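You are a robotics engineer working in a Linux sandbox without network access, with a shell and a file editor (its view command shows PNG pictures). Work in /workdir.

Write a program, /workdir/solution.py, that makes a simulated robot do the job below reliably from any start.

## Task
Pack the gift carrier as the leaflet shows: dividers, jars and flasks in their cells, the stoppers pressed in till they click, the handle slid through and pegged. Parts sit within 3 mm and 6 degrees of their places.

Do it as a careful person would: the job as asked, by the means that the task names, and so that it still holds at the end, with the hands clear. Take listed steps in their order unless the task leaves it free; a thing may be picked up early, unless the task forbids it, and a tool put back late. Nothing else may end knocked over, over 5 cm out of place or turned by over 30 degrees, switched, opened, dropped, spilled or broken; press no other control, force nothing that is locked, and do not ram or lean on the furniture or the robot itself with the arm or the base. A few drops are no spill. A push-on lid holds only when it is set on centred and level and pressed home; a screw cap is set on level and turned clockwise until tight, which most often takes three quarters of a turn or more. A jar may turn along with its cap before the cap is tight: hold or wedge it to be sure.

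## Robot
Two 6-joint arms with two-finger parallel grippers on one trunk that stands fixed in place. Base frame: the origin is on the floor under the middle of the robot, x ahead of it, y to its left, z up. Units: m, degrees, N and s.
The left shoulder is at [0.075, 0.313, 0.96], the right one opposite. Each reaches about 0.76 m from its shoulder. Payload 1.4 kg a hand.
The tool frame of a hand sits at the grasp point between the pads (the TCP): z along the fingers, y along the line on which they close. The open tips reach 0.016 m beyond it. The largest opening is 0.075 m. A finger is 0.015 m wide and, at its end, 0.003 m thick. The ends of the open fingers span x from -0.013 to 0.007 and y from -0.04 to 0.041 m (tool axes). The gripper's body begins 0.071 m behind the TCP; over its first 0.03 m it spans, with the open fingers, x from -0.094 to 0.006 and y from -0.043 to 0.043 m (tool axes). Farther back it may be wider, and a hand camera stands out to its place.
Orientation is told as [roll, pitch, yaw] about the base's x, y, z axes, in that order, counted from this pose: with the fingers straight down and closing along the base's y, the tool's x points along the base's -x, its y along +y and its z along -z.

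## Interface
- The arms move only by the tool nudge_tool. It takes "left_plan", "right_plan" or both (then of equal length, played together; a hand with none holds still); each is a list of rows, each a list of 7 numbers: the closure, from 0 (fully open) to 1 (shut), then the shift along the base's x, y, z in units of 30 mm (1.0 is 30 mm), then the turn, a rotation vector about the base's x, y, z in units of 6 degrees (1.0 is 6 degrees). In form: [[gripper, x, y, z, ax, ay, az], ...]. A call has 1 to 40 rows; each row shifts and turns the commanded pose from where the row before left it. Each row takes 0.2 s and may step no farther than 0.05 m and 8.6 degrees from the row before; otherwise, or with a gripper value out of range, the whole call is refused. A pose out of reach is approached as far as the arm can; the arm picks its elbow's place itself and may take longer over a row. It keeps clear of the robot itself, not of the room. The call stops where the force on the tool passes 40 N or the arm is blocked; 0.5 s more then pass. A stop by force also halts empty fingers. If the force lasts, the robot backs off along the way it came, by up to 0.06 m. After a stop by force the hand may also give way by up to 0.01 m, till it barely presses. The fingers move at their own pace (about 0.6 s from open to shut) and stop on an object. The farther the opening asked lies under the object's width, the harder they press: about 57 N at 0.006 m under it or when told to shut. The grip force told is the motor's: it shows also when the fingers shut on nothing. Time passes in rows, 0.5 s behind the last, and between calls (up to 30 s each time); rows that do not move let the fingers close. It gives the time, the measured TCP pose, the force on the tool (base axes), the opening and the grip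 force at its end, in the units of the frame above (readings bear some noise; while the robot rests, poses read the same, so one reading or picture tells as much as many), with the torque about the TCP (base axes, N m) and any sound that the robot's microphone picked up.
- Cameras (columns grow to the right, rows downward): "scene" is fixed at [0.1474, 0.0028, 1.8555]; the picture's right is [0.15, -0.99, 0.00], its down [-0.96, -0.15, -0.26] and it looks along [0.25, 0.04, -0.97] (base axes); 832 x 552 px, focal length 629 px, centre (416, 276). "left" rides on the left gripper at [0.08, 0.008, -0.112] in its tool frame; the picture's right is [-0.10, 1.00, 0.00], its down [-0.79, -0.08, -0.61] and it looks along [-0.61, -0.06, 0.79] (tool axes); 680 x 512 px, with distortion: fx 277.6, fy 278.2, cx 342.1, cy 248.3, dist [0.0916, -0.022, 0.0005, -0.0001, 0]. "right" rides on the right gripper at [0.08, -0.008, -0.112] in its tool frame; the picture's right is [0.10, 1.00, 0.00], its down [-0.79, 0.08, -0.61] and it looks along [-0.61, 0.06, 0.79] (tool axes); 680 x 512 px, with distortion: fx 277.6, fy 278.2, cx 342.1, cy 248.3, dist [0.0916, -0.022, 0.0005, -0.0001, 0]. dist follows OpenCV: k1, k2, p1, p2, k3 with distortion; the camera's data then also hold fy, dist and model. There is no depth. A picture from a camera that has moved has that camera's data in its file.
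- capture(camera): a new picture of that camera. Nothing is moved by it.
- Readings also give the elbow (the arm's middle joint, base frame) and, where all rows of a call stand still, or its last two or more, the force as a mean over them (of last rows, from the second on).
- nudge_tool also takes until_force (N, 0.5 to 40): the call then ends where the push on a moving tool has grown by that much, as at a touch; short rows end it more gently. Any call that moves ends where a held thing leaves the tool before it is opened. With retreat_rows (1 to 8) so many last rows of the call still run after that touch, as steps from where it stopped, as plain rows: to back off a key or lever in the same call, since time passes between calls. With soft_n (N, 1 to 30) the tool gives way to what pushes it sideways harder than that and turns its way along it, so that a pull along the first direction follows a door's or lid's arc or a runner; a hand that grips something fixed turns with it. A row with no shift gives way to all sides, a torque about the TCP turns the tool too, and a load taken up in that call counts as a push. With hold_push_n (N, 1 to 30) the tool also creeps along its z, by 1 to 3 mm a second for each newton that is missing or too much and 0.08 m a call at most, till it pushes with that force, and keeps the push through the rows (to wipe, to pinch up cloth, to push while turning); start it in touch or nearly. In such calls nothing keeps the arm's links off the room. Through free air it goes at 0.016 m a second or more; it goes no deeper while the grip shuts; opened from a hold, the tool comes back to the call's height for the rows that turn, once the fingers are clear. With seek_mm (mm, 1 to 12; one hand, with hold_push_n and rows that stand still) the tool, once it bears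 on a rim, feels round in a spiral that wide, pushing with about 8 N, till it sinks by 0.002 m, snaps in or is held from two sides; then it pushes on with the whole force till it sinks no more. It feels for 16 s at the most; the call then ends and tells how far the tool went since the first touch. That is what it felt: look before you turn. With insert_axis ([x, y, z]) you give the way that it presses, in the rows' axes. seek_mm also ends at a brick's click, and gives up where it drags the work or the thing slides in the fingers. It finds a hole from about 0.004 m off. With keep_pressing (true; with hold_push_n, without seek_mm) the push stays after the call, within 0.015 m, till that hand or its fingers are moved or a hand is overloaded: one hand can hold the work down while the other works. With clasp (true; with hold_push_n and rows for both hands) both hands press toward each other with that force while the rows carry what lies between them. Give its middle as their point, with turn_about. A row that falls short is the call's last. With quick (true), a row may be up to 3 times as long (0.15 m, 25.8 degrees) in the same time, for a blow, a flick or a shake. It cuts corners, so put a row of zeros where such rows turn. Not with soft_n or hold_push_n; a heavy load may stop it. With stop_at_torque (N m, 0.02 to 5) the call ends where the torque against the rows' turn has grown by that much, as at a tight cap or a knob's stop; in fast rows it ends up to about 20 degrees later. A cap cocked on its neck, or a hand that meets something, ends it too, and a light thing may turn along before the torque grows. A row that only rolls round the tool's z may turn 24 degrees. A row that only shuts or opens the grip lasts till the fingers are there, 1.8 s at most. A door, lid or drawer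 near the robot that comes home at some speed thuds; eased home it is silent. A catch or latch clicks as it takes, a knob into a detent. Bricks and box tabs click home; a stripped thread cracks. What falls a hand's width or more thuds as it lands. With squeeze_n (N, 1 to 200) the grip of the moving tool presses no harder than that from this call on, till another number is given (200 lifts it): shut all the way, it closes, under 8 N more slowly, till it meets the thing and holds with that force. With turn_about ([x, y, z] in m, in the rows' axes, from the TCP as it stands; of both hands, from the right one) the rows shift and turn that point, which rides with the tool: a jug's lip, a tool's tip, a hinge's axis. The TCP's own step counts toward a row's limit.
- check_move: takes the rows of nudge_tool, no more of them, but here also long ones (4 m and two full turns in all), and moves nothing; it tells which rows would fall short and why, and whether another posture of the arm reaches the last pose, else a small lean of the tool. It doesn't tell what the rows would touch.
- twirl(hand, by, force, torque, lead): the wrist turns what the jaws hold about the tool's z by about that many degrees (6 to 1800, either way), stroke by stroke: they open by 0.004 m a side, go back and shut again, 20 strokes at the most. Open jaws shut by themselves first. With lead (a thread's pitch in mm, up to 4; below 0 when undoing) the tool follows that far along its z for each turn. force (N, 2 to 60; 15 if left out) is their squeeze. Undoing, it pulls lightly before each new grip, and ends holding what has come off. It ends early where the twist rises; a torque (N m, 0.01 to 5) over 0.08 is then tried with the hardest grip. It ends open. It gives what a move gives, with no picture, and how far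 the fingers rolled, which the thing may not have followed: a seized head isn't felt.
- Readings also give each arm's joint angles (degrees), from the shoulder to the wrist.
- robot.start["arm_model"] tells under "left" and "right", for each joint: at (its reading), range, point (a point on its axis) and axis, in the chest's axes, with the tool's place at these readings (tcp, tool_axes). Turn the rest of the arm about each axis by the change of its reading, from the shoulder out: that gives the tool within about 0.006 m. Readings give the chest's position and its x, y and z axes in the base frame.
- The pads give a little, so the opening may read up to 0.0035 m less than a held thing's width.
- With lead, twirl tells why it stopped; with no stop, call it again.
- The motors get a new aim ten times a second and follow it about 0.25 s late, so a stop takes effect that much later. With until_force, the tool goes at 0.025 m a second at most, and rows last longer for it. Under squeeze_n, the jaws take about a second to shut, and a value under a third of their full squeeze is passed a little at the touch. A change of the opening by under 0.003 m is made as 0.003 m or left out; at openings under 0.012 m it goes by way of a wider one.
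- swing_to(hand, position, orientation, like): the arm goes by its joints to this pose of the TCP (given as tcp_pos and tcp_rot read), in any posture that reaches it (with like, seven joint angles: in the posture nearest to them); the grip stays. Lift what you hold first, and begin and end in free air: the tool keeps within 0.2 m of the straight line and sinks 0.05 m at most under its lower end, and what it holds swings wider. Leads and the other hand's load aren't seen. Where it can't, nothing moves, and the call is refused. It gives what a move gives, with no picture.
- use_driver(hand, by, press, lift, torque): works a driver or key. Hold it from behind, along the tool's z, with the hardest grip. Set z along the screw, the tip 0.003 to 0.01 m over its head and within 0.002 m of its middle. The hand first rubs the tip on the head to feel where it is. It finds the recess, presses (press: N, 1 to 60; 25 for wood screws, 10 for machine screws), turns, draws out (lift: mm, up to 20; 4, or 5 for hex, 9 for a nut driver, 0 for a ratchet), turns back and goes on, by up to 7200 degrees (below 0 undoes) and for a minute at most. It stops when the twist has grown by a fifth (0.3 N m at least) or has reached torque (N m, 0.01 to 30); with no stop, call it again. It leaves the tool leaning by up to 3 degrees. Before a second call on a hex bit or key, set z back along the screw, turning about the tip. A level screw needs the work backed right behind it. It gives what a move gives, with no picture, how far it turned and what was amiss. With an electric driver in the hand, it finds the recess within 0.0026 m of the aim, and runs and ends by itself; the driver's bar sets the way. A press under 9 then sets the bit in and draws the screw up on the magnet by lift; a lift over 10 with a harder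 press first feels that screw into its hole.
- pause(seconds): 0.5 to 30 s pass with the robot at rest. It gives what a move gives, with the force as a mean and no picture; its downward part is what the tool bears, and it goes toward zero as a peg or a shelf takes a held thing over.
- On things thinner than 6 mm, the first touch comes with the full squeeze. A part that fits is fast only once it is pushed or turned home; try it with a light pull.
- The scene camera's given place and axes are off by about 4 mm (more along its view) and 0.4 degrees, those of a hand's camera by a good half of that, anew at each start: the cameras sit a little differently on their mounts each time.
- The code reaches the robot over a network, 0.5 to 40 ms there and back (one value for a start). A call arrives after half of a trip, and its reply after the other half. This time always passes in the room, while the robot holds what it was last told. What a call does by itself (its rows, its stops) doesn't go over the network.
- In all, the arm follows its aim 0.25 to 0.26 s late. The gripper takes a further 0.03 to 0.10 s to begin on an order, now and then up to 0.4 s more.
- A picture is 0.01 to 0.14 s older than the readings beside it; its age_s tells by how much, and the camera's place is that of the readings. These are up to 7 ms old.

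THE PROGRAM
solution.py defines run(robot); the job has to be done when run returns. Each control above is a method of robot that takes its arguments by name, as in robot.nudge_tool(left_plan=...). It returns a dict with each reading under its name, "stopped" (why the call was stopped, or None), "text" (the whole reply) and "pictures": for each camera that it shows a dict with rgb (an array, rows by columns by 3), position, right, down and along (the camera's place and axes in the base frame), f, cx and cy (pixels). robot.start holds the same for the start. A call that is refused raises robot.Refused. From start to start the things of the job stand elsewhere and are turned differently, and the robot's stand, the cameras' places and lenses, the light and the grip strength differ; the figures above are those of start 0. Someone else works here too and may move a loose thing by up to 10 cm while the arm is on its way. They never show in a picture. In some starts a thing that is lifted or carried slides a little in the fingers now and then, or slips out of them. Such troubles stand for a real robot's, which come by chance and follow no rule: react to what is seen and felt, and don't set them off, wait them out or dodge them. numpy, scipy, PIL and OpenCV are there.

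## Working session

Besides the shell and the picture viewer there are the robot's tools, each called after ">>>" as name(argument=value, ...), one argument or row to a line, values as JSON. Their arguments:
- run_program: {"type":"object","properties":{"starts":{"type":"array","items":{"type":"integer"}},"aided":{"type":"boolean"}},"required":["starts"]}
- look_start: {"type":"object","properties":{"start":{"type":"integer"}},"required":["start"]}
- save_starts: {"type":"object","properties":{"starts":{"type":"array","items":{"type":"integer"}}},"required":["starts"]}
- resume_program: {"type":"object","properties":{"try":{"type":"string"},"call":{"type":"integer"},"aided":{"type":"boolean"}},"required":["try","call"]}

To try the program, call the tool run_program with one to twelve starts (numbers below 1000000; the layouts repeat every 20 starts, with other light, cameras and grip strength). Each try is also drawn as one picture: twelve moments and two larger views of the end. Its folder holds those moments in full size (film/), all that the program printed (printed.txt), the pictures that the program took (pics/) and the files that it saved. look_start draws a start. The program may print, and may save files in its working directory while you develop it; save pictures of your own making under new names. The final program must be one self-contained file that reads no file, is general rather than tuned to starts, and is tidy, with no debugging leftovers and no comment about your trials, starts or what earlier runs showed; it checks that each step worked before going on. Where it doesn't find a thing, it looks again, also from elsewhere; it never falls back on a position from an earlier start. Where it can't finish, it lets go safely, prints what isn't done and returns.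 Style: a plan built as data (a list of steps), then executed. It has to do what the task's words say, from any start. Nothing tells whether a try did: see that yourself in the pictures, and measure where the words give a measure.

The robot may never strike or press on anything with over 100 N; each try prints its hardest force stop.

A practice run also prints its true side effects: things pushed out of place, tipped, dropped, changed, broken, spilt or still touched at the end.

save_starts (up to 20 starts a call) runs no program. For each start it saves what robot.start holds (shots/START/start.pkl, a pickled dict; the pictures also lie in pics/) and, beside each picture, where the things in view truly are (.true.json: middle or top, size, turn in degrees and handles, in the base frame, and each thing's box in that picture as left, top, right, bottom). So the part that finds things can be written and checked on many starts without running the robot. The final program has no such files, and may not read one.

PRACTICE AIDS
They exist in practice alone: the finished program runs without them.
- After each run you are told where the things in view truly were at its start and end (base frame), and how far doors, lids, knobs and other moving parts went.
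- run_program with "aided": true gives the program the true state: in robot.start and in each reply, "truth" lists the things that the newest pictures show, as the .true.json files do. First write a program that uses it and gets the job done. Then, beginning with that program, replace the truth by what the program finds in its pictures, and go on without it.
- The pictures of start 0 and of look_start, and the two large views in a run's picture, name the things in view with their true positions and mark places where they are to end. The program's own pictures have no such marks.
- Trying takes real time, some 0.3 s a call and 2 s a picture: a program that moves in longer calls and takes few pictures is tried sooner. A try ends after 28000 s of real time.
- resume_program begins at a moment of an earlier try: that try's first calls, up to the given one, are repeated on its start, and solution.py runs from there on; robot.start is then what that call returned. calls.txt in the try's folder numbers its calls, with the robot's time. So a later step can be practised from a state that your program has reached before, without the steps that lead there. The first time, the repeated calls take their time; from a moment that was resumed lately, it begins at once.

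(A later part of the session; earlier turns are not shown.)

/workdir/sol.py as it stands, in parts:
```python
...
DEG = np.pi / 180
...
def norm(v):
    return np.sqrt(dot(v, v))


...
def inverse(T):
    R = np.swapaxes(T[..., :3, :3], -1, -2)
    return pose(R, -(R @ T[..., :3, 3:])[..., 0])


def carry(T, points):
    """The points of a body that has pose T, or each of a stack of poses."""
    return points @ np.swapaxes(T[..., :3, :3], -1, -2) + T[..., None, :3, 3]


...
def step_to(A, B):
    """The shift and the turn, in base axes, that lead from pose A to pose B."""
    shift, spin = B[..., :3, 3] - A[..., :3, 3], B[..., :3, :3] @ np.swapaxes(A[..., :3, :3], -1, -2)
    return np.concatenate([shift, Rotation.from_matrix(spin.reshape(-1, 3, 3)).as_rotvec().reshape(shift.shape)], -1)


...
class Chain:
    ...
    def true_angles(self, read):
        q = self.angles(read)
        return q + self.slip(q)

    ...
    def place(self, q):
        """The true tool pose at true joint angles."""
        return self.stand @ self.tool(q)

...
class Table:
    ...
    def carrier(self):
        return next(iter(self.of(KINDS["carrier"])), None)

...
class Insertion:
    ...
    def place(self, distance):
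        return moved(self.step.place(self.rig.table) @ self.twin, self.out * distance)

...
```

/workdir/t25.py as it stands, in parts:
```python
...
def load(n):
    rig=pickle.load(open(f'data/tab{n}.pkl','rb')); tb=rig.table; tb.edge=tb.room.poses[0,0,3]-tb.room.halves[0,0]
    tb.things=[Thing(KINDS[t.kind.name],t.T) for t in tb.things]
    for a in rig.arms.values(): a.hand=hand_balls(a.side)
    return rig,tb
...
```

```bash
cd /workdir && cat src/j_find.py src/e_parts.py
```

```text
# ---------------------------------------------------------------- finding things

CELL = 3 * MM
CLUTTER_HEIGHT = 140
AREA = np.stack(np.meshgrid(np.arange(0.15, 0.78, CELL), np.arange(-0.72, 0.78, CELL), 0.0, indexing="ij"), -1)[:, :, 0]


def cell_of(point):
    return tuple(np.clip(np.round((point[..., :2] - AREA[0, 0, :2]) / CELL).astype(int), 0, np.array(AREA.shape[:2]) - 1).T)


def likeness(view, pixels, tint):
    """How well the colour at the pixels suits a tint, from 0 to 1."""
    if "tones" not in view.cache:
        lightness, a, b = np.moveaxis(lab_image(view), -1, 0)
        hue = np.arctan2(b, a) / np.float32(DEG)
        wood = (np.abs(hue - WOOD[0]) < WOOD[1]) & (np.hypot(a, b) > 25) & (view.free > 0)
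        cast, light = (np.median(hue[wood]) - WOOD[0], np.percentile(lightness[wood], 80)) if wood.sum() > 500 else (0, 62)
        view.cache["tones"] = np.dstack([hue - cast, (lightness + 16) / (light + 16)]).astype(np.float32)
    tones = sample(view.cache["tones"], np.round(pixels))
    return np.exp(-0.5 * (((tones[..., 0] - tint[0]) / tint[1]) ** 2 + ((tones[..., 1] - tint[2]) / tint[3]) ** 2))


def tint_map(views, tint, points):
    """How well the views agree that a tint is at each of the points; the nearer a view, the more it counts."""
    total, count = 0.0, 0.3
    for view in views:
        pixels = view.project(points)
        sight = view.T[:3, 3] - points
        weight = sample(view.free, np.round(pixels)) * np.maximum(sight[..., 2], 0) * view.focal[0] / 1000 / dot(sight, sight)
        total, count = total + weight * likeness(view, pixels, tint), count + weight
    return np.float32(total / count)


def spots_of(mark, votes, yaws):
    """Where a mark that lies about the origin covers votes and has none round it: how well, the place and the yaw."""
    reach = int(norm(mark.halves).max() / CELL) + 6
    span = np.stack(np.meshgrid(*[np.arange(-reach, reach + 1) * CELL] * 2, 0.0, indexing="ij"), -1)[:, :, 0]
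    found = []
    for yaw in yaws * DEG:
        gap = mark.gap(span @ turn(yaw * EZ))
        inside, around = gap < CELL / 2, (gap > CELL) & (gap < 5 * CELL)
        response = cv2.filter2D(votes, -1, np.float32(inside / inside.sum() - around / around.sum()))
        peaks = (response == cv2.dilate(response, np.ones((7, 7)))) & (response > 0.07)
        found += zip(response[peaks], AREA[peaks], itertools.repeat(yaw))
    return found


def find_board(shape, side, views, green):
    """A board is an oblong with the table's green all round it, on its own side of the robot."""
    found = spots_of(Solids(np.eye(4), shape.solids.halves[0], [False]), 1 - green, np.arange(-114, -65, 2))
    _, place, yaw = max((spot for spot in found if spot[1][1] * side > 0), key=lambda spot: spot[0])
    T = pose(turn(yaw * EZ), place + BOARD * EZ)
    return fit(shape, T, views, freedom((4, 4, 8), (0.7, 0.7, 1.2)), reaches=(16, 10, 6, 3, 2), seeds=1200)


def best_views(kind, T, views, others, most):
    """The views that show most of a thing, and largest."""
    points = carry(T, kind.skin[::len(kind.skin) // 14])
    worth = np.array([in_sight(view, points, others).mean() * view.focal[0] / norm(view.T[:3, 3] - points.mean(axis=0))
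                      for view in views])
    return [views[k] for k in np.argsort(-worth)[:most] if worth[k] > 0.2 * worth.max()]


def leeway(kind, T, shift, lift, tilt, yaw):
    """How a thing at rest may differ from pose T: in place, height, tilt and yaw, in millimetres and degrees."""
    ways = freedom((shift, shift, lift), (tilt, tilt, yaw))
    if kind.round:
        ways[3:] -= np.outer(T[:3, 2], T[:3, 2] @ ways[3:])
    ways[:3] += np.cross(T[:3, :3] @ kind.middle, ways[3:].T).T
    return ways


def has_tint(kind, T, views, others):
    """Whether the views show a kind's colour where its mark would be."""
    points = carry(T, kind.patch)
    weights, values = [], []
    for view in views:
        values.append(likeness(view, view.project(points[in_sight(view, points, others)]), kind.tint))
        weights.append(np.full(len(values[-1]), view.focal[0] / norm(view.T[:3, 3] - T[:3, 3])))
    return np.concatenate(weights) @ (np.concatenate(values) - 0.24) > 0


def best_of(kind, poses, views, others):
    """The best match that is reached from some rough poses of one thing."""
    size, shape = kind.radius / MM, kind.shape
    views = best_views(kind, poses[0], views, others, 10)

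    def merit(match):
        return match.score * (match.count > 15 * len(views))

    ways = min(2 + size / 8, 7), 1.5, 5 if kind.filled else 150 / size, 12 if kind.round else 3
    rough = [fit(shape, T, views[:5], leeway(kind, T, *ways), others, (14, 10, 6) if size > 30 else (8,)) for T in poses]
    best = max((fit(shape, match.T, views, leeway(kind, match.T, 2, 2, 200 / size, 200 / size), others, (5, 3, 2))
                for match in sorted(rough, key=merit)[-3:]), key=merit) if views else Match(poses[0])
    if not merit(best) or not has_tint(kind, best.T, views, others):
        return Match(best.T)
    for _ in range(3 * (best.score < kind.sure + 0.05)):
        best = max(best, fit(shape, best.T, views, leeway(kind, best.T, 3, 3, 8, 8), others, (12, 6, 3, 2), 1500), key=merit)
    return best


class Table:
    """The table with its two boards and its clutter, and the things of the job on it."""

    def __init__(self, views, boards, points):
        self.boards, self.things, self.lost, self.berth = boards, [], [], np.zeros(2)
        self.fittings = GLASS_BOARD.solids.at(boards[0]) + CARD_BOARD.solids.at(boards[1])
        on_board = self.fittings.gap(AREA + (BOARD - 5 * MM) * EZ)
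        self.ground = np.where(on_board < 0, BOARD, TABLE)
        green = tint_map(views, GREEN, AREA + TABLE * EZ) > 0.5
        first, last = np.argmax(green.mean(axis=1) > 0.2), np.argmax(green.mean(axis=0) > 0.2)
        top = (AREA[..., 0] > AREA[first, 0, 0]) & (AREA[..., 1] > AREA[0, last, 1])
        patches = cv2.morphologyEx(np.uint8(top & ~green & (on_board > 12 * MM)), cv2.MORPH_OPEN, np.ones((23, 23)))
        patches = cv2.connectedComponents(patches)[1]
        clutter = np.isin(patches, np.r_[patches[-1], patches[:, -1]]) & (patches > 0)
        self.edge = AREA[first, 0, 0]
        self.open = top & ~clutter & (AREA[..., 0] < max(T[0, 3] for T in boards) + 0.24)
        self.room = box((self.edge / MM, 2000), (AREA[0, last, 1] / MM, 2000), (0, TABLE / MM)) + self.fittings
        for column in range(0, AREA.shape[1] - 6, 7):
            taken = clutter[:, column:column + 7].any(axis=1)
            if taken.any():
                x, y = AREA[np.argmax(taken), column, :2] / MM
                self.room += box((x, 1200), (y, y + 21), (TABLE / MM, TABLE / MM + CLUTTER_HEIGHT))
        tall = points[(points[:, 2] > TABLE + CLUTTER_HEIGHT * MM) & (points[:, 0] > boards[0][0, 3] + 0.15)] / MM
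        if len(tall) > 10:
            low, high = np.percentile(tall, [3, 97], axis=0)
            self.room += box((low[0] - 15, 1200), (low[1] - 50, high[1] + 50), (TABLE / MM, high[2] + 60))

    def others(self, *but):
        """All things but these and the small parts that ride on them."""
        return [thing for thing in self.things if thing not in but and not (thing.step and thing.step.on and thing.host in but)]

    def solids(self, *but):
        return sum((thing.solids for thing in self.others(*but)), Solids())

    def screens(self, *but):
        """What may stand in a camera's way."""
        return sum((thing.opaque for thing in self.things if thing not in but), self.fittings)

    def of(self, kind):
        return [thing for thing in self.things if thing.kind is kind]

    @property
    def carrier(self):
        return next(iter(self.of(KINDS["carrier"])), None)

    def put(self, thing, T):
        """Notes a thing's new pose; what rides on it moves along."""
        for rider in self.things + self.lost:
            if rider.host is thing:
                self.put(rider, T @ inverse(thing.T) @ rider.T)
        thing.T = T

    def lose(self, thing):
        self.things.remove(thing)
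        self.lost.append(thing)
        for rider in [rider for rider in self.things if rider.host is thing]:
            self.lose(rider)

    def regain(self, thing):
        self.lost.remove(thing)
        self.things.append(thing)
        for rider in [rider for rider in self.lost if rider.host is thing]:
            self.regain(rider)

    def found(self, kind, T):
        """Notes a find, which is the nearest of the lost things of its kind, or else a new one."""
        lost = [thing for thing in self.lost if thing.kind is kind and not thing.host]
        if not lost:
            return self.things.append(Thing(kind, T))
        thing = min(lost, key=lambda each: norm(each.T[:3, 3] - T[:3, 3]))
        self.put(thing, Thing(kind, T).twin_near(thing.T))
        return self.regain(thing)

    def guesses(self, kind, views):
        """Groups of rough poses, one for each berth of a kind and each spot that the colours suggest, the best first."""
        for board, *place in BERTHS.get(kind.name, []):
            yield [self.boards[board] @ pose(p=np.array(place) * MM)]
        views, pieces = [copy.copy(view) for view in views], self.screens().skins(1)[len(self.fittings.poses):]
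        for view in views:
            view.cover(view.pieces + pieces)
        found, allowed = [], self.open & (self.ground < BOARD) if kind.shape is CARRIER else self.open
        for rest in kind.rests:
            centre = carry(rest, kind.centre[None])[0]
            points = AREA + (self.ground + centre[2])[..., None] * EZ
            votes = tint_map(views, kind.tint, points)
            if centre[2] < 40 * MM:
                votes = np.where(self.ground < BOARD, 0.5 * votes + 0.5 * (1 - tint_map(views, GREEN, points)) ** 4, votes)
            yaws = np.arange(-180, 0, 4) if not kind.round else np.arange(0, 180, 45 if abs(rest[2, 2]) < 0.9 else 180)
            found += [spot for spot in spots_of(kind.mark.at(moved(rest, -centre)), votes * allowed, yaws) if allowed[cell_of(spot[1])]]
        found.sort(key=lambda spot: -spot[0])
        while found:
            _, place, yaw = found[0]
            found = [spot for spot in found if norm(spot[1] - place) > kind.radius / 4 + 6 * MM
                     or not kind.round and abs(np.sin(spot[2] - yaw)) > 0.15]
            heights = {self.ground[cell_of(place[:2] + step)] for step in circle(15 * MM, 8)} if allowed is self.open else {TABLE}
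            yield [pose(turn(each * EZ), place + height * EZ) @ moved(rest, -carry(rest, kind.centre[None])[0] * [1, 1, 0])
                   for height in sorted(heights) for rest in kind.rests
                   for each in (np.arange(12) * 30 * DEG if kind.round and abs(rest[2, 2]) < 0.9 else [yaw])]

    def fits_in(self, kind, T):
        """Whether a pose keeps clear of what is known, give or take a little."""
        gaps = self.solids().gap(carry(T, kind.core)), self.fittings.gap(carry(T, kind.patch))
        return min(np.percentile(gap, 25) for gap in gaps) > -0.5 * MM

    def search(self, kind, views, hints):
        """Adds the things of a kind that are missing, as far as the views show them; they may be at the poses `hints`."""
        wanted, doubtful = CONTENTS.get(kind.name, 1), []
        if len(self.of(kind)) == wanted:
            return
        groups = ([T for T in poses if self.fits_in(kind, T)] for poses in self.guesses(kind, views))
        for poses in itertools.chain(([T] for T in hints), itertools.islice(filter(None, groups), 10 + 2 * wanted)):
            match = best_of(kind, poses, views, self.screens())
            if match.score < kind.sure:
                doubtful += [match] * bool(match.score > kind.sure - 0.1)
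            elif self.fits_in(kind, match.T):
                self.found(kind, match.T)
            if len(self.of(kind)) == wanted:
                return
        for match in sorted(doubtful, key=lambda match: -match.score):
            if len(self.of(kind)) < wanted and self.fits_in(kind, match.T):
                self.found(kind, match.T)


# ---------------------------------------------------------------- the things of the job
# Each has its origin in the middle of its underside as it stands in the carrier, and x along its length.

def carrier_shape():
    solids = [box((-104, 104), (-71.5, 71.5), (0, 5))]
    edges = [prism(oblong((-96.3, 96.3), (-63.7, 63.7)), 2, (5, 5), hollow=True, sides=False)[4:]]
    for s in (1, -1):
        end, side = (s * 104.2, s * 96.3), (s * 71.5, s * 63.7)
        solids += [box((-104, 104), side, (0, 49.2)), box(end, (-71.5, 71.5), (0, 49.2)), box(end, (-20, 20), (0, 140.3)),
                   box(end, (-20, 20), (159.7, 172)), box(end, (7.8, 20), (140, 160)), box(end, (-20, -7.8), (140, 160))]
        edges += [prism(oblong((-104.2, 104.2), (0, 49.2)), 1, side),
                  prism(mirrored([(63.7, 0), (63.7, 49.2), (20, 49.2), (20, 172.1)]), 0, end),
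                  prism(oblong((-7.8, 7.8), (140.3, 159.7)), 0, end, hollow=True)]
    return Shape(solids, edges, spacing=5)


def divider_shape(half_outline):
    length = max(x for x, _ in half_outline)
    return Shape([box((-length, length), (-1.5, 1.5), (0, 56))], [prism(mirrored(half_outline), 1, (-1.5, 1.5))], spacing=4)


def handle_shape():
    edges = [block((-128, 128), (-7, 7), (0, 18)), hole(3.6, -116, 0, 18), hole(3.6, 116, 0, 18)]
    for s in (1, -1):
        edges.append(prism(oblong((-4, 4), (3, 15)), 0, (s * 134, s * 134), sides=False)[(4 if s > 0 else 0):][:4])
        edges.append([[(s * 128, y * 7, 9 + z * 9), (s * 134, y * 4, 9 + z * 6), (s, 2 * y, 0), (s, 0, 2 * z)]
                      for y in (1, -1) for z in (1, -1)])
    return Shape([box((-128, 128), (-7, 7), (0, 18)), box((-134, 134), (-4, 4), (3, 15))], edges, spacing=4)


def board_shape(width, depth, fittings, holes):
    blocks = [((-width / 2, width / 2), (-depth / 2, depth / 2), (-10, -0.5))] + fittings
    return Shape([box(*b) for b in blocks], [block(*b) for b in blocks] + [hole(*h) for h in holes], spacing=8)


CARRIER = carrier_shape()
LONG_DIVIDER = divider_shape([(90.5, 0), (95.5, 5), (95.5, 56), (36.5, 56), (34.4, 51), (34.4, 28),
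                              (30.6, 28), (30.6, 51), (28.5, 56)])
SHORT_DIVIDER = divider_shape([(1.9, 28), (1.9, 5), (4, 0), (58, 0), (63, 5), (63, 53.5), (60.5, 56)])
HANDLE = handle_shape()
JAR = Shape([drum(28, 0, 74), drum(23, 74, 96)], rims=[(22.9, 95.7, 1), (22.9, 83, -1), (24, 3, -1)],
            flanks=[((22.9, 83), (22.9, 95)), ((25.5, 5), (25.5, 66)), ((25.5, 69), (20.9, 77)), ((27.9, 8), (27.9, 66))],
            opaque=[drum(24.8, 4, 68), drum(19.5, 68, 83), drum(22.6, 83.3, 95.4)])
FLASK = Shape([drum(28, 0, 58), drum(23, 58, 68), drum(17.5, 68, 78), drum(12.3, 78, 115)],
              rims=[(12.9, 75.6, 1), (12, 115, 1), (24, 2, -1)],
              flanks=[((24.6, 5), (24.6, 52)), ((23.5, 55), (13, 75)), ((27.9, 8), (27.9, 54)), ((26.2, 58), (14.1, 79)),
                      ((11.8, 84), (12.5, 112)), ((8.1, 101), (8.1, 113))],
              opaque=[drum(24, 3, 53), drum(18, 53, 64), drum(12, 64, 75)])
STOPPER = Shape([drum(12.3, 13, 27), drum(7.3, 0, 13)], rims=[(12.3, 26.2, 1), (12.2, 13.1, -1), (6.7, 0.3, -1)],
                flanks=[((12.3, 13.5), (12.3, 26)), ((7.3, 2), (7.3, 13))], spacing=2,
                opaque=[drum(12.3, 13, 26.3), drum(7, 0, 13)])
PEG = Shape([drum(6.9, 24, 40), drum(3, 0, 24)], rims=[(6.8, 39.6, 1), (6.5, 24.2, -1), (1.8, 0.3, -1)],
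            flanks=[((6.9, 25), (6.9, 39)), ((3.05, 5), (3.05, 24)), ((2, 0.5), (3.05, 4.5))], spacing=1.5,
            opaque=[drum(6.9, 24, 40), drum(3, 4, 24)])
GLASS_BOARD = board_shape(270, 270, [((-110, 110), (-115, -85), (0, 13.7))], [(8.1, x, -100, 13.7) for x in (-88, 0, 88)])
CARD_BOARD = board_shape(
    280, 270,
    [((-x, x), (y + s * 2.2, y + s * 7.8), (0, 11.7)) for x, y in ((80, 110), (55, 60), (55, 12)) for s in (1, -1)]
    + [((x - 5, x + 5), (-60, -20), (0, 8)) for x in (-80, 80)] + [((-70, 70), (-115, -85), (0, 26))],
    [(3.6, x, -100, 26) for x in (-35, 35)])


def resting(height=0.0, tilt=0.0, roll=0.0):
    """The pose of a thing at rest, seen from the ground under it; in millimetres and degrees."""
    return pose(turn(EY * tilt * DEG) @ turn(EX * roll * DEG), EZ * height * MM)


def grips(width, places, leans, depths=(0,), cost=0.0):
    """Ways to hold a thing: the tool's pose in the thing's frame, the width between the pads and a cost.

    The pads close along the thing's y on one of the `places`, which lies `depths` millimetres beyond the tool's
    origin, and the fingers lean by one of the `leans` from pointing down. Later depths cost more.
    """
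    return [(pose(turn(EY * lean * DEG) @ DOWN, np.array(place) * MM) @ pose(p=np.array([-0.5, 0, -depth]) * MM),
             width * MM, cost + 0.3 * rank)
            for place in places for lean in leans for rank, depth in enumerate(depths)]


class Kind:
    """A sort of thing, with its poses at rest and the ways to hold it.

    `mark` is the part of it that has the colour `tint`: a hue in degrees and a lightness in relation to the boards,
    each followed by its spread. A match of its outline is beyond doubt from the score `sure` on.
    """

    def __init__(self, name, shape, tint, rests, holds, mark=None, sure=0.58, filled=False):
        self.name, self.shape, self.tint, self.rests, self.filled = name, shape, tint, rests, filled
        self.mark, self.sure = mark or shape.solids, sure
        self.patch = Solids(self.mark.poses, 0.7 * self.mark.halves, self.mark.round).skins(6 * MM)[0]
        self.round = bool(shape.solids.round.all())
        self.skin = np.concatenate(shape.solids.skins(9 * MM))
        self.middle = (self.skin.min(axis=0) + self.skin.max(axis=0)) / 2
        self.radius = norm(self.skin - self.middle).max()
        self.centre = self.mark.poses[0, :3, 3]
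        self.core = self.middle + 0.7 * (self.skin - self.middle)
        spins = turn(np.arange(0, 360, 12 if self.round else 180)[:, None] * EZ * DEG)
        if shape is HANDLE:
            spins = np.r_[spins, spins @ turn(np.pi * EX)]
        self.twins = pose(spins, self.middle - spins @ self.middle if shape is HANDLE else np.zeros(3))
        self.stopovers = rests[:2 if filled else 1] + [resting(12.3, 90), resting(20.8, 110)] * (shape is STOPPER)
        self.grips, self.widths, self.costs = (np.array(column) for column in zip(*holds))


def end_to_end(length):
    """Ways to hold a small round thing by both its ends."""
    across = pose(turn(EX * 90 * DEG), EZ * length / 2 * MM)
    return [(across @ grip, *rest) for grip, *rest in grips(length, up(0), [0], (10, 12.5), cost=1)]


def up(*heights):
    return [(0, 0, height) for height in heights]


def along(places, y, z):
    return [(s * x, y, z) for x in places for s in ((1, -1) if x else (1,))]


def jar_kind(name, tint):
    holds = (grips(46, up(90), range(-84, 85, 7), (3, 5, 7)) + grips(56, up(40, 52), range(-133, 134, 14), cost=1))
    return Kind(name, JAR, tint, [resting(), resting(28, 90)], holds, drum(23, 83, 96), 0.48, True)


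GREEN, WOOD, CARD = (140, 25, 0.75, 0.6), (70, 9, 0.9, 0.5), (65.5, 3.5, 0.75, 0.15)
KINDS = {kind.name: kind for kind in [
    Kind("carrier", CARRIER, WOOD, [resting()], grips(7.8, along((0, 65), -67.6, 46), range(-20, 21, 10)),
         box((-104, 104), (-71.5, 71.5), (0, 20))),
    Kind("long divider", LONG_DIVIDER, CARD, [resting(), resting(1.5, roll=90)],
         grips(3, along((0, 12, 50), 0, 47), range(-42, 43, 7), (3, 7))),
    Kind("short divider", SHORT_DIVIDER, CARD, [resting(), resting(1.5, roll=90)],
         grips(3, along((18, 28, 38), 0, 47), range(-42, 43, 7), (3, 7))),
    Kind("handle", HANDLE, (58, 3.5, 0.75, 0.2), [resting(), resting(8), resting(7, roll=90), resting(15, roll=90)],
         grips(14, along((118,), 0, 9), range(-56, 57, 7), (5, 8)) + grips(14, along((0, 40), 0, 9), range(-45, 46, 15), (8,))),
    jar_kind("ajvar jar", (42, 6, 0.8, 0.3)),
    jar_kind("plum butter jar", (-22, 20, 0.7, 0.4)),
    jar_kind("apricot jar", (59.5, 3.5, 1.11, 0.09)),
    Kind("flask", FLASK, (76, 10, 0.73, 0.1), [resting(), resting(28, 91)],
         grips(24, up(100), range(-84, 85, 7), (0, 6)) + grips(56, up(36, 48), range(-133, 134, 14), cost=1),
         drum(25, 10, 60), 0.48, True),
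    Kind("peg", PEG, (45, 6, 0.73, 0.25), [resting(6.9, 90), resting(), resting(40, 180)],
         grips(13.8, up(32.5), range(-175, 176, 7), (9, 11, 13)) + end_to_end(40), drum(6.9, 24, 40)),
    Kind("stopper", STOPPER, (57, 6, 0.58, 0.22), [resting(), resting(6.5, 67), resting(27, 180), resting(12.3, 90)],
         grips(24.6, up(20.5), range(-175, 176, 7), (9, 11.5)) + end_to_end(27), drum(12.3, 13, 27), 0.55)]}
CONTENTS = {"short divider": 2, "flask": 3, "peg": 2, "stopper": 3}
BERTHS = {"long divider": [(1, 0, 110, 0)], "short divider": [(1, 0, 60, 0), (1, 0, 12, 0)],
          "stopper": [(0, x, -100, 0.5) for x in (-88, 0, 88)], "peg": [(1, x, -100, 2) for x in (-35, 35)]}


class Thing:
    """A thing on the table. Once packed, it has the `step` that it fulfils and the `host` that it rides on."""

    def __init__(self, kind, T):
        self.kind, self.T = kind, T
        self.step = self.host = None
        self.clicked, self.refits = False, 0
        self.handicap = np.zeros((2, len(kind.grips)))

    @property
    def solids(self):
        return self.kind.shape.solids.at(self.T)

    @property
    def opaque(self):
        return self.kind.shape.opaque.at(self.T)

    @property
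    def middle(self):
        return carry(self.T, self.kind.middle[None])[0]

    def twin_near(self, T):
        """Of the poses in which the thing looks the same as now, the one nearest to T."""
        if self.kind.round:
            return self.T @ pose(turn(EZ * heading(self.T[:3, :3].T @ T[:3, 0])))
        return min(self.T @ self.kind.twins, key=lambda twin: norm(step_to(twin, T)[3:]))


# ---------------------------------------------------------------- the hand

OPEN = 75 * MM
FINGER = np.array([(16, 6, -5, 2.5), (0, 6.7, -20, 4.6), (-13, 7.4, -32, 7), (-35, 8, -53, 15.5),
                   (-47, 8.6, -80, 20.5), (-55, 9, -86, 24), (-72, 10, -86, 24)])


def hand_solids(side):
    """The hand without its fingers: plate, plug, motor, and the camera on its rod."""
    y = 8 * SIDES[side]
    return (box((-94, 10), (-43, 43), (-86, -62)) + box((-94, -72), (-20, 20), (-108, -86)) + drum(29, -200, -86, x=-44)
            + box((-16, 75), (y - 4, y + 4), (-127, -119)) + box((72, 98), (y - 10, y + 10), (-134, -106)))


def finger_pieces(opening):
    """Both fingers as convex sets of points; FINGER lists height, front, back and thickness."""
    rings = np.array([[(x, y, z) for x in (front, back) for y in (0, thick)] for z, front, back, thick in FINGER]) * MM
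    pieces = [np.concatenate(np.linspace(a, b, 3)) for a, b in zip(rings, rings[1:])]
    return [(piece + EY * opening / 2) * [1, s, 1] for piece in pieces for s in (1, -1)]


def finger_balls():
    rows = []
    for z in (14, 10, 5, 0, -6, -13, -21, -30, -40, -50, -60):
        front, back, thick = (np.interp(-z, -FINGER[:, 0], FINGER[:, k]) for k in (1, 2, 3))
        count = int((front - back - thick) / max(0.8 * thick, 6)) + 2
        rows += [(x, thick / 2, z, thick / 2) for x in np.linspace(back + thick / 2, front - thick / 2, count)]
    return np.array(rows)


FINGER_BALLS = finger_balls()


def hand_balls(side):
    """Balls that fill the shut hand: middles, radii, and how they move as it opens.

    The farther from the tips, the more they allow for error.
    """
    y = 8 * SIDES[side]
    rows = np.array([*FINGER_BALLS, *FINGER_BALLS * [1, -1, 1, 1],
                     *[(x, s, -74, 13) for x in np.linspace(-83, -1, 6) for s in np.linspace(-32, 32, 5)],
                     *[(x, s, z, 4) for x in (-91, 7) for s in (-40, 40) for z in (-66, -82)],
                     *[(-44, 0, z, 30) for z in range(-100, -190, -20)], (-83, -10, -98, 13), (-83, 10, -98, 13),
                     *[(x, y, -123, 5) for x in range(-8, 75, 11)], (85, y, -120, 15)])
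    rows[:, 3] += 0.025 * norm(rows[:, :3] - [0, 0, 16])
    moving = np.arange(len(rows)) < 2 * len(FINGER_BALLS)
    return rows[:, :3] * MM, rows[:, 3] * MM, np.outer(np.sign(rows[:, 1]) * moving / 2, EY)


def finger_outline(opening):
    """The edges by which a hand's camera sees its own open fingers."""
    corners = np.array([(6.2, 0, 15.35), (6.2, 2.8, 15.35), (7.4, 6.85, -13.1), (8.5, 21.25, -50.6),
                        (-5.4, 0, 15.35), (-28.6, 0, -15.6)]) + EY * opening / 2 / MM
    edges = [[corners[a] * [1, s, 1], corners[b] * [1, s, 1], EX, EX] for a, b in ((0, 1), (1, 2), (2, 3), (4, 5)) for s in (1, -1)]
    return Shape([], [edges], spacing=1.2)
```

```bash
cd /workdir && for s in 3 16 19; do echo == $s; awk '/STEP 12/{p=1} /STEP 13/{p=0} p' runs/022_start$s/dev.txt | grep -v "fit carrier" | cut -c1-170 | head -42; done; cat t31.py
```

```text
== 3
 534 STEP 12 the handle at 0 mm fro
 534  pick handle right at 322.5 -314.3 786.9 up 1.00 grip 119.7 0.0 13.7 lean 14 tilt 14 cost 0.2 play 7.5
 537    fit handle r 0.73 n73 d 0.6 -0.9 0.1 -0.0 0.0 -0.3
 543    creep r  2.0/1 1.2/1 0.4/1 0.5/0 0.6/0 0.5/0 lead -0.2 2.8 -1.1 F -0.4 0.0 2.1
 544    opening 13.5 57.0
 549    fit handle rl 0.69 n194 d -0.2 0.8 -1.7 -0.1 0.5 0.2
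 553    creep r  6.1/5 2.1/4 1.2/2 0.2/1 lead 0.8 4.2 3.1 F 3.1 -2.9 0.0
 556    creep r G 1.0/1 0.8/-1 1.5/-0 lead 1.0 4.2 3.3 F 4.9 -2.8 0.4
 568    creep r G 1.6/0 1.7/1 1.5/1 1.9/0 1.8/1 1.7/-0 2.5/1 2.7/1 3.3/2 4.5/2 5.4/3 6.2/7 lead 5.5 10.9 18.8 F -3.0 -3.3 -6.4
 568 TROUBLE Blocked the right hand is held up creep<advance
Trying again: the right hand is held up
 572 NOT done 12 t 835 real 919 
 572 STEP 12 the handle at 0 mm fro
 576    fit handle rl 0.82 n257 d 0.5 -0.4 -1.6 -0.2 -1.4 -0.2
 580    creep r  5.2/5 3.1/4 1.0/2 2.2/1 lead -0.6 4.9 3.9 F 4.3 -3.2 -0.5
 583    fit handle rl 0.80 n257 d 0.2 0.3 0.5 -0.1 -0.4 -0.1
 587    creep r  2.1/1 2.1/-1 1.3/-0 0.6/0 lead 0.2 4.2 1.8 F 4.4 -3.1 -0.5
 590    creep r G 1.5/1 0.1/0 1.1/0 lead 0.4 4.7 2.0 F 4.3 -3.0 -0.6
 605    creep r G 1.4/-0 1.2/-0 1.6/1 1.6/-0 2.0/-0 0.9/1 1.3/1 1.5/-1 1.8/0 2.0/0 2.7/0 3.1/2 3.6/3 3.6/5 5.0/5 lead -2.9 10.1 15.9 F 2.2 -2.4 -6.6
 605 TROUBLE Blocked the right hand is held up creep<advance
Trying again: the right hand is held up
 609 NOT done 12 t 881 real 996 
 609 STEP 12 the handle at 0 mm fro
 613    fit handle rl 0.74 n178 d -0.4 -0.2 -0.3 -0.0 -0.3 0.3
 617    creep r  3.8/4 1.0/3 3.0/2 1.0/1 lead 1.1 4.3 2.4 F 4.3 -3.2 -0.4
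 620    creep r G 1.4/1 0.3/-0 0.9/0 lead 1.0 4.6 2.6 F 3.6 -3.0 -0.1
 634    creep r G 0.4/-1 0.5/1 0.9/-0 1.0/0 2.0/-0 2.0/1 1.6/1 1.8/0 2.4/1 2.2/1 3.4/2 3.4/3 4.4/3 3.9/5 lead -2.0 10.2 15.2 F 0.0 -1.7 -5.5
 634 TROUBLE Blocked the right hand is held up creep<advance
Trying again: the right hand is held up
 638 NOT done 12 t 921 real 1064 
 638 STEP 12 the handle at 0 mm fro
 638 TROUBLE NoWay the handle cannot be set down as it lies in the hand hover<put_down<set_aside
Trying again: the handle cannot be set down as it lies in the hand
 641 NOT done 12 t 924 real 1068 
== 16
 573 STEP 12 the handle at 0 mm fro
 573  pick handle right at 396.2 -246.4 787.0 up 1.00 grip 120.8 0.0 13.2 lean 28 tilt 28 cost 0.6 play 7.5
 575    fit handle r 0.72 n103 d 0.3 -0.2 -0.2 -0.0 -0.1 -0.1
 581    creep r  2.9/3 1.9/2 0.6/0 0.6/1 0.9/-1 0.3/-1 lead 3.5 1.4 -2.3 F -3.1 2.4 1.4
 582    opening 13.5 56.9
 587    fit handle rl 0.83 n228 d 0.6 0.4 -0.3 0.0 -0.5 -0.0
 591    creep r  4.4/0 2.5/3 2.2/1 1.9/1 lead 3.4 2.4 1.5 F 4.1 -3.1 -1.6
 594    fit handle rl 0.85 n233 d 0.3 0.8 0.1 -0.4 0.0 -0.3
 598    creep r  2.1/1 1.5/-0 1.0/0 1.2/1 lead 4.0 3.2 1.3 F 3.9 -3.3 -0.5
 601    creep r G 1.3/-0 0.2/-0 1.9/1 lead 3.6 3.4 1.7 F 3.8 -1.9 -0.4
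 613    creep r G 1.8/1 2.0/1 1.8/0 2.4/0 2.2/-0 2.4/1 2.9/1 3.6/1 4.5/2 5.1/4 5.8/2 6.4/6 lead -7.8 9.2 18.3 F 6.2 -2.9 -4.4
 613 TROUBLE Blocked the right hand is held up creep<advance
Trying again: the right hand is held up
 617 NOT done 12 t 880 real 976 
 617 STEP 12 the handle at 0 mm fro
 621    fit handle rl 0.84 n199 d 0.1 -0.1 -1.4 -0.8 0.1 -0.0
 625    creep r  6.8/4 3.1/2 0.7/2 1.0/1 lead 3.7 3.0 1.2 F 3.0 -2.6 -0.2
 628    creep r G 1.4/0 1.1/1 1.7/-0 lead 3.4 3.2 1.7 F 3.6 -3.4 -0.2
 642    creep r G 1.1/0 1.3/-1 1.5/0 1.4/1 1.4/1 2.1/-0 2.5/0 2.5/1 2.6/0 3.0/0 3.8/2 3.9/3 5.3/4 5.1/6 lead -9.4 8.8 13.8 F 7.0 -2.9 -3.4
 642 TROUBLE Blocked the right hand is held up creep<advance
Trying again: the right hand is held up
 646 NOT done 12 t 919 real 1044 
 646 STEP 12 the handle at 0 mm fro
 650    fit handle rl 0.83 n234 d -0.4 -0.1 -0.7 -0.1 0.4 0.3
 654    creep r  8.6/3 2.3/4 1.6/2 1.7/1 lead 5.1 2.9 2.2 F 3.6 -2.8 -1.2
 657    fit handle rl 0.86 n244 d 0.7 0.1 -0.1 -0.3 -0.7 -0.4
 661    creep r  3.7/0 1.2/-1 0.5/0 0.4/0 lead 3.3 3.3 0.5 F 3.4 -3.7 -1.0
 664    creep r G 0.8/0 0.7/-1 1.2/-0 lead 3.2 3.1 0.6 F 3.6 -2.2 -1.1
 677    creep r G 1.1/-1 2.2/0 1.6/1 1.8/-1 1.7/1 1.8/0 2.7/1 2.8/1 3.2/1 4.1/1 5.5/2 5.4/6 5.9/7 lead -8.8 8.2 16.4 F 6.9 -2.7 -3.5
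 677 TROUBLE Blocked the right hand is held up creep<advance
Trying again: the right hand is held up
 681 NOT done 12 t 962 real 1119 
== 19
 606 STEP 12 the handle at 0 mm fro
 606  pick handle right at 437.2 -294.1 787.0 up 1.00 grip 119.1 0.0 13.9 lean 7 tilt 7 cost 0.3 play 7.5
 609    fit handle r 0.73 n101 d 1.5 -0.6 -0.0 0.0 -0.0 0.3
 615    creep r  1.2/2 0.8/1 0.3/1 0.4/2 0.7/0 1.5/0 lead -0.1 1.6 -2.3 F -0.3 -0.4 1.7
 616    opening 13.3 55.9
 621    fit handle rl 0.84 n173 d 0.3 0.8 -1.7 -0.3 -0.1 -0.0
 625    creep r  5.6/3 2.7/3 1.8/1 1.0/1 lead 1.5 3.3 4.6 F 4.1 -1.4 -1.1
 628    creep r G 1.0/1 0.8/1 0.8/0 lead 1.6 4.1 4.6 F 5.3 -2.5 -0.1
 640    creep r G 0.9/1 1.2/-0 1.3/1 1.1/1 1.6/1 1.9/-1 2.4/-1 2.2/2 3.0/1 3.9/1 4.4/2 5.2/5 lead -2.8 9.2 15.7 F 1.5 -1.0 -6.8
 640 TROUBLE Blocked the right hand is held up creep<advance
Trying again: the right hand is held up
 644 NOT done 12 t 899 real 1006 
 644 STEP 12 the handle at 0 mm fro
 648    fit handle rl 0.84 n268 d 0.7 1.0 0.2 -0.5 -0.3 -0.5
 652    creep r  5.8/3 2.9/4 1.0/3 1.5/0 lead 1.1 4.5 4.1 F 5.0 -1.8 0.4
 655    creep r G 0.7/-0 1.4/-0 1.7/1 lead 0.4 4.8 3.9 F 6.0 -2.8 0.3
 670    creep r G 1.4/0 2.0/0 1.4/0 1.2/-1 1.1/2 1.2/-0 1.0/-0 1.7/0 1.4/1 0.9/-1 1.2/0 1.2/-0 1.4/-0 1.6/1 1.6/2 lead -2.5 6.4 5.7 F -0.8 -1.2 -2.8
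 673    fit handle rl 0.85 n211 d -0.7 0.3 1.6 0.2 -0.4 0.5
 677    creep r  2.2/0 2.6/1 3.2/2 3.2/3 lead -1.7 8.8 7.0 F -1.5 -2.6 -2.1
 680    fit handle rl 0.85 n209 d 0.0 0.1 -0.2 -0.2 -0.0 -0.0
 684    creep r  2.0/1 3.2/1 1.2/1 1.6/1 lead 1.0 10.3 7.1 F -6.8 -2.6 -4.4
 687    fit handle rl 0.81 n208 d -0.2 0.1 -1.1 -0.5 -0.2 0.2
 691    creep r  1.6/1 1.9/3 1.3/-1 1.2/1 lead 3.3 11.5 6.4 F 0.6 -1.8 -1.7
 694    creep r G 0.8/1 0.9/-0 0.6/1 lead 3.4 12.0 6.4 F -4.0 -2.8 -3.7
 699    creep r G 1.2/-1 1.9/-1 2.2/-0 2.4/-0 2.4/0 lead 5.3 10.4 3.8 F -6.3 -3.1 -1.9
 701    fit handle rl 0.79 n232 d -0.3 -0.0 -1.0 -0.5 0.6 0.1
 706    fit handle rl 0.84 n233 d 0.9 -0.5 -0.6 -0.2 -0.2 -0.0
 707 done 12 t 962 real 1117 mine 0.4 0.4 -0.6 | true 0.0 -0.0 -1.0 tilt 0
import pickle,sys,harness
from sol import *
np.set_printoptions(precision=1,suppress=True,linewidth=200)
L=pickle.load(open(sys.argv[1]+'/log.pkl','rb'))
U=np.r_[[1000]*3,[1/DEG]*3]
lo,hi=int(sys.argv[2]),int(sys.argv[3])
for l in L:
    if lo<=l['n']<=hi: print(l['n'],l['side'][0],'read',l['read'][:3,3]*1000,'aim-read',step_to(l['read'],l['aim'])*U,'sent',step_to(l['a0'],l['aims'][-1])*U if len(l['aims']) else '', 'F',l['F'],l['stopped'],list(l['o']))
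```

```bash
cd /workdir && cat > t33.py <<'E'
import pickle,sys,harness
from sol import *
np.set_printoptions(precision=1,suppress=True,linewidth=200)
run=sys.argv[1]; L=pickle.load(open(run+'/log.pkl','rb')); rig=pickle.load(open(run+'/'+sys.argv[2],'rb'))[0]
U=np.r_[[1000]*3,[1/DEG]*3]
lo,hi=int(sys.argv[3]),int(sys.argv[4]); C=rig.table.carrier.T
for l in L:
    if lo<=l['n']<=hi:
        a=rig.arms[l['side']]
        if not l['held']: continue
        T=a.chain.place(a.chain.true_angles(l['read'])); X=inverse(C)@T@a.grip
        e=step_to(l['read'],l['aim']); e=np.r_[e[:3]@C[:3,:3],e[3:]@C[:3,:3]]
        X=min(X@a.held.kind.twins,key=lambda t:norm(step_to(t,np.eye(4))[3:]))
        ends=carry(X,np.array([[-.134,0,0],[.12,0,0]]))*1000-[0,0,141]
        w=ends[0]+(ends[1]-ends[0])*(100-ends[0,0])/(ends[1,0]-ends[0,0])
        print(l['n'],'tip',ends[0],'win',w[1:],'hand',ends[1][1:],'aim-read',e*U,'F',np.array(l['F'])@C[:3,:3])
E
python t33.py runs/022_start3 tr568.pkl 549 569; python t33.py runs/022_start16 tr613.pkl 594 614
```

```text
550 tip [122.8  -4.2  -4.9] win [-4.5 -5.2] hand [-0.7 -2.2] aim-read [-3.6  1.1  2.2  0.7  0.6 -0.8] F [ 3.4  3.8 -0.3]
551 tip [117.9  -0.4  -3.4] win [-0.6 -3.6] hand [ 2.2 -0.5] aim-read [-4.3  0.   2.8  0.5  0.8 -0.8] F [ 2.3  1.5 -0.9]
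552 tip [112.6   0.5  -1.5] win [ 0.5 -1.6] hand [1.2 0.6] aim-read [-4.3  0.6  2.8  0.5  0.9 -0.6] F [ 3.3  4.  -0.9]
553 tip [108.2   0.5   0.1] win [0.5 0.1] hand [1.1 1.4] aim-read [-4.7  0.5  2.2  0.5  0.8 -0.6] F [3. 3. 0.]
554 tip [105.7   0.7  -0.9] win [ 0.7 -0.9] hand [1.  0.4] aim-read [-4.8  0.4  2.7  0.6  0.9 -0.6] F [ 2.8  4.1 -1.2]
555 tip [100.5  -0.1  -0.4] win [-0.1 -0.4] hand [1.  0.5] aim-read [-3.9  0.4  2.6  0.6  0.8 -0.8] F [ 3.7  4.2 -0.5]
556 tip [97.  -0.5 -1. ] win [-0.5 -1. ] hand [0.9 0.5] aim-read [-4.1  0.5  2.7  0.5  0.9 -0.8] F [3.  4.8 0.4]
557 tip [82.3 -0.3 -1.4] win [-0.2 -1.3] hand [1.2 0.4] aim-read [-4.3  0.4  2.9  0.6  1.  -0.8] F [ 3.2  4.2 -0.7]
558 tip [68.6 -0.4 -1.4] win [-0.2 -1.1] hand [1.3 1.1] aim-read [-4.7  0.4  2.6  0.4  1.2 -0.9] F [ 1.1  2.8 -0.3]
559 tip [55.  -0.5 -1.2] win [-0.3 -0.7] hand [0.9 1.2] aim-read [-5.4  1.1  2.9  0.5  1.1 -0.8] F [ 2.6  4.7 -0.7]
560 tip [40.5 -0.2 -1.8] win [ 0.1 -1.2] hand [1.2 0.9] aim-read [-5.3  0.9  3.5  0.6  1.2 -0.8] F [ 3.1  3.7 -0.2]
561 tip [26.8 -0.6 -1.5] win [ 0.1 -0.6] hand [1.6 1.9] aim-read [-5.8  0.7  3.   0.4  1.4 -1. ] F [2.4 4.8 0.2]
562 tip [11.8 -0.2 -1.6] win [ 0.1 -0.5] hand [0.7 1.6] aim-read [-5.2  1.9  3.7  0.5  1.3 -0.7] F [2.1 3.9 0.1]
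563 tip [-0.9 -0.7 -2.3] win [ 0.1 -0.6] hand [1.3 2.1] aim-read [-6.2  1.4  3.7  0.7  1.6 -0.9] F [ 2.6  4.4 -1.7]
564 tip [-15.2  -1.1  -2.4] win [ 0.  -0.2] hand [1.3 2.3] aim-read [-6.3  1.6  4.4  0.7  1.7 -1. ] F [ 2.5  4.4 -1.4]
565 tip [-28.4  -1.1  -3.2] win [ 0.4 -0.1] hand [1.9 3. ] aim-read [-7.4  1.5  4.7  0.8  2.  -1.2] F [ 1.7  3.3 -2.4]
566 tip [-41.5  -1.   -4.5] win [0.4 0.1] hand [1.5 3.8] aim-read [-7.7  2.4  5.4  0.8  2.5 -1.1] F [ 1.2  0.8 -3.7]
567 tip [-50.4  -1.3  -5.9] win [0.2 0.2] hand [1.3 4.3] aim-read [-9.3  3.2  7.2  0.9  2.9 -1.1] F [ 1.8 -1.8 -6.6]
568 tip [-55.2  -1.2  -8.2] win [0.5 0.3] hand [1.5 5.6] aim-read [-12.2   3.7   9.    1.    3.7  -1.1] F [ 3.2 -3.1 -6.4]
595 tip [120.1   2.2  -0.8] win [ 2.2 -0.9] hand [1.9 0.9] aim-read [-3.5  1.8  0.7  0.3  0.7 -0.5] F [ 1.   1.7 -0.2]
596 tip [114.9  -1.2  -0.4] win [-1.2 -0.5] hand [-0.9  1. ] aim-read [-2.8  3.5  0.5  0.8  0.7 -0.6] F [ 3.1  4.1 -0.2]
597 tip [111.1  -0.7   0. ] win [-0.8 -0. ] hand [0.1 1. ] aim-read [-3.   3.4  0.4  0.6  0.7 -0.7] F [ 3.   4.1 -1. ]
598 tip [107.8  -0.7  -0.7] win [-0.7 -0.7] hand [0.2 0.2] aim-read [-3.7  3.7  0.9  0.6  0.7 -0.8] F [ 3.2  4.  -0.5]
599 tip [104.5  -0.7  -0.5] win [-0.7 -0.5] hand [0.2 0.3] aim-read [-2.8  4.1  1.   0.7  0.8 -0.8] F [ 2.6  3.6 -1. ]
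600 tip [100.7   0.2   0.2] win [0.2 0.2] hand [1.1 0.9] aim-read [-2.9  3.3  0.5  0.7  0.8 -0.9] F [ 3.4  3.6 -0.2]
601 tip [97.8  2.1 -0.9] win [ 2.  -0.9] hand [1.7 0.1] aim-read [-3.8  2.8  1.4  0.5  0.8 -0.6] F [ 1.8  3.8 -0.4]
602 tip [82.5  1.8 -1. ] win [ 1.8 -0.9] hand [2.1 0.3] aim-read [-3.9  1.8  1.4  0.6  0.9 -0.7] F [ 2.5  4.8 -0.1]
603 tip [69.1  1.9 -1.2] win [ 1.9 -1. ] hand [1.6 0.1] aim-read [-4.7  1.9  1.9  0.5  0.9 -0.6] F [ 2.   3.7 -0.8]
604 tip [54.4  1.7 -1.3] win [ 1.5 -1. ] hand [0.8 0.5] aim-read [-4.5  2.2  2.1  0.3  1.  -0.5] F [3.  3.9 0.3]
605 tip [40.   2.2 -1.4] win [ 1.8 -0.9] hand [0.7 0.6] aim-read [-4.3  1.9  2.3  0.4  1.1 -0.3] F [ 1.8  3.7 -2.1]
606 tip [25.6  1.6 -1.7] win [ 1.3 -0.8] hand [0.5 1.5] aim-read [-3.9  1.3  1.9  0.3  1.4 -0.4] F [ 2.5  4.7 -1.1]
607 tip [13.   1.6 -2.1] win [ 1.4 -0.8] hand [0.9 1.7] aim-read [-5.   0.5  2.4  0.2  1.5 -0.5] F [ 2.5  5.2 -0.1]
608 tip [-1.3  2.  -2.3] win [ 1.5 -0.5] hand [0.6 2.1] aim-read [-5.1  0.2  2.7  0.2  1.7 -0.4] F [ 1.3  4.6 -2.3]
609 tip [-15.1   2.4  -2.9] win [ 1.5 -0.6] hand [0.4 2.3] aim-read [-5.5 -0.3  3.6  0.2  1.8 -0.2] F [ 2.1  4.4 -0.6]
610 tip [-28.6   2.9  -3.9] win [ 1.4 -0.2] hand [-0.   3.5] aim-read [-6.3 -0.8  3.8  0.1  2.3 -0.1] F [ 1.9  2.8 -2.7]
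611 tip [-39.5   3.   -5. ] win [1.1 0. ] hand [-0.5  4.1] aim-read [-8.8 -1.7  5.1  0.1  2.7  0.1] F [ 2.9  4.9 -1.9]
612 tip [-51.8   3.4  -5.3] win [0.6 0.4] hand [-1.2  4.2] aim-read [-8.2 -2.5  7.7  0.1  2.9  0.3] F [ 2.3  3.9 -3.9]
613 tip [-56.7   4.4  -7.1] win [0.1 1.3] hand [-2.6  6.5] aim-read [-10.3  -2.8   8.2  -0.2   3.8   0.8] F [ 2.8  6.3 -4.4]
```

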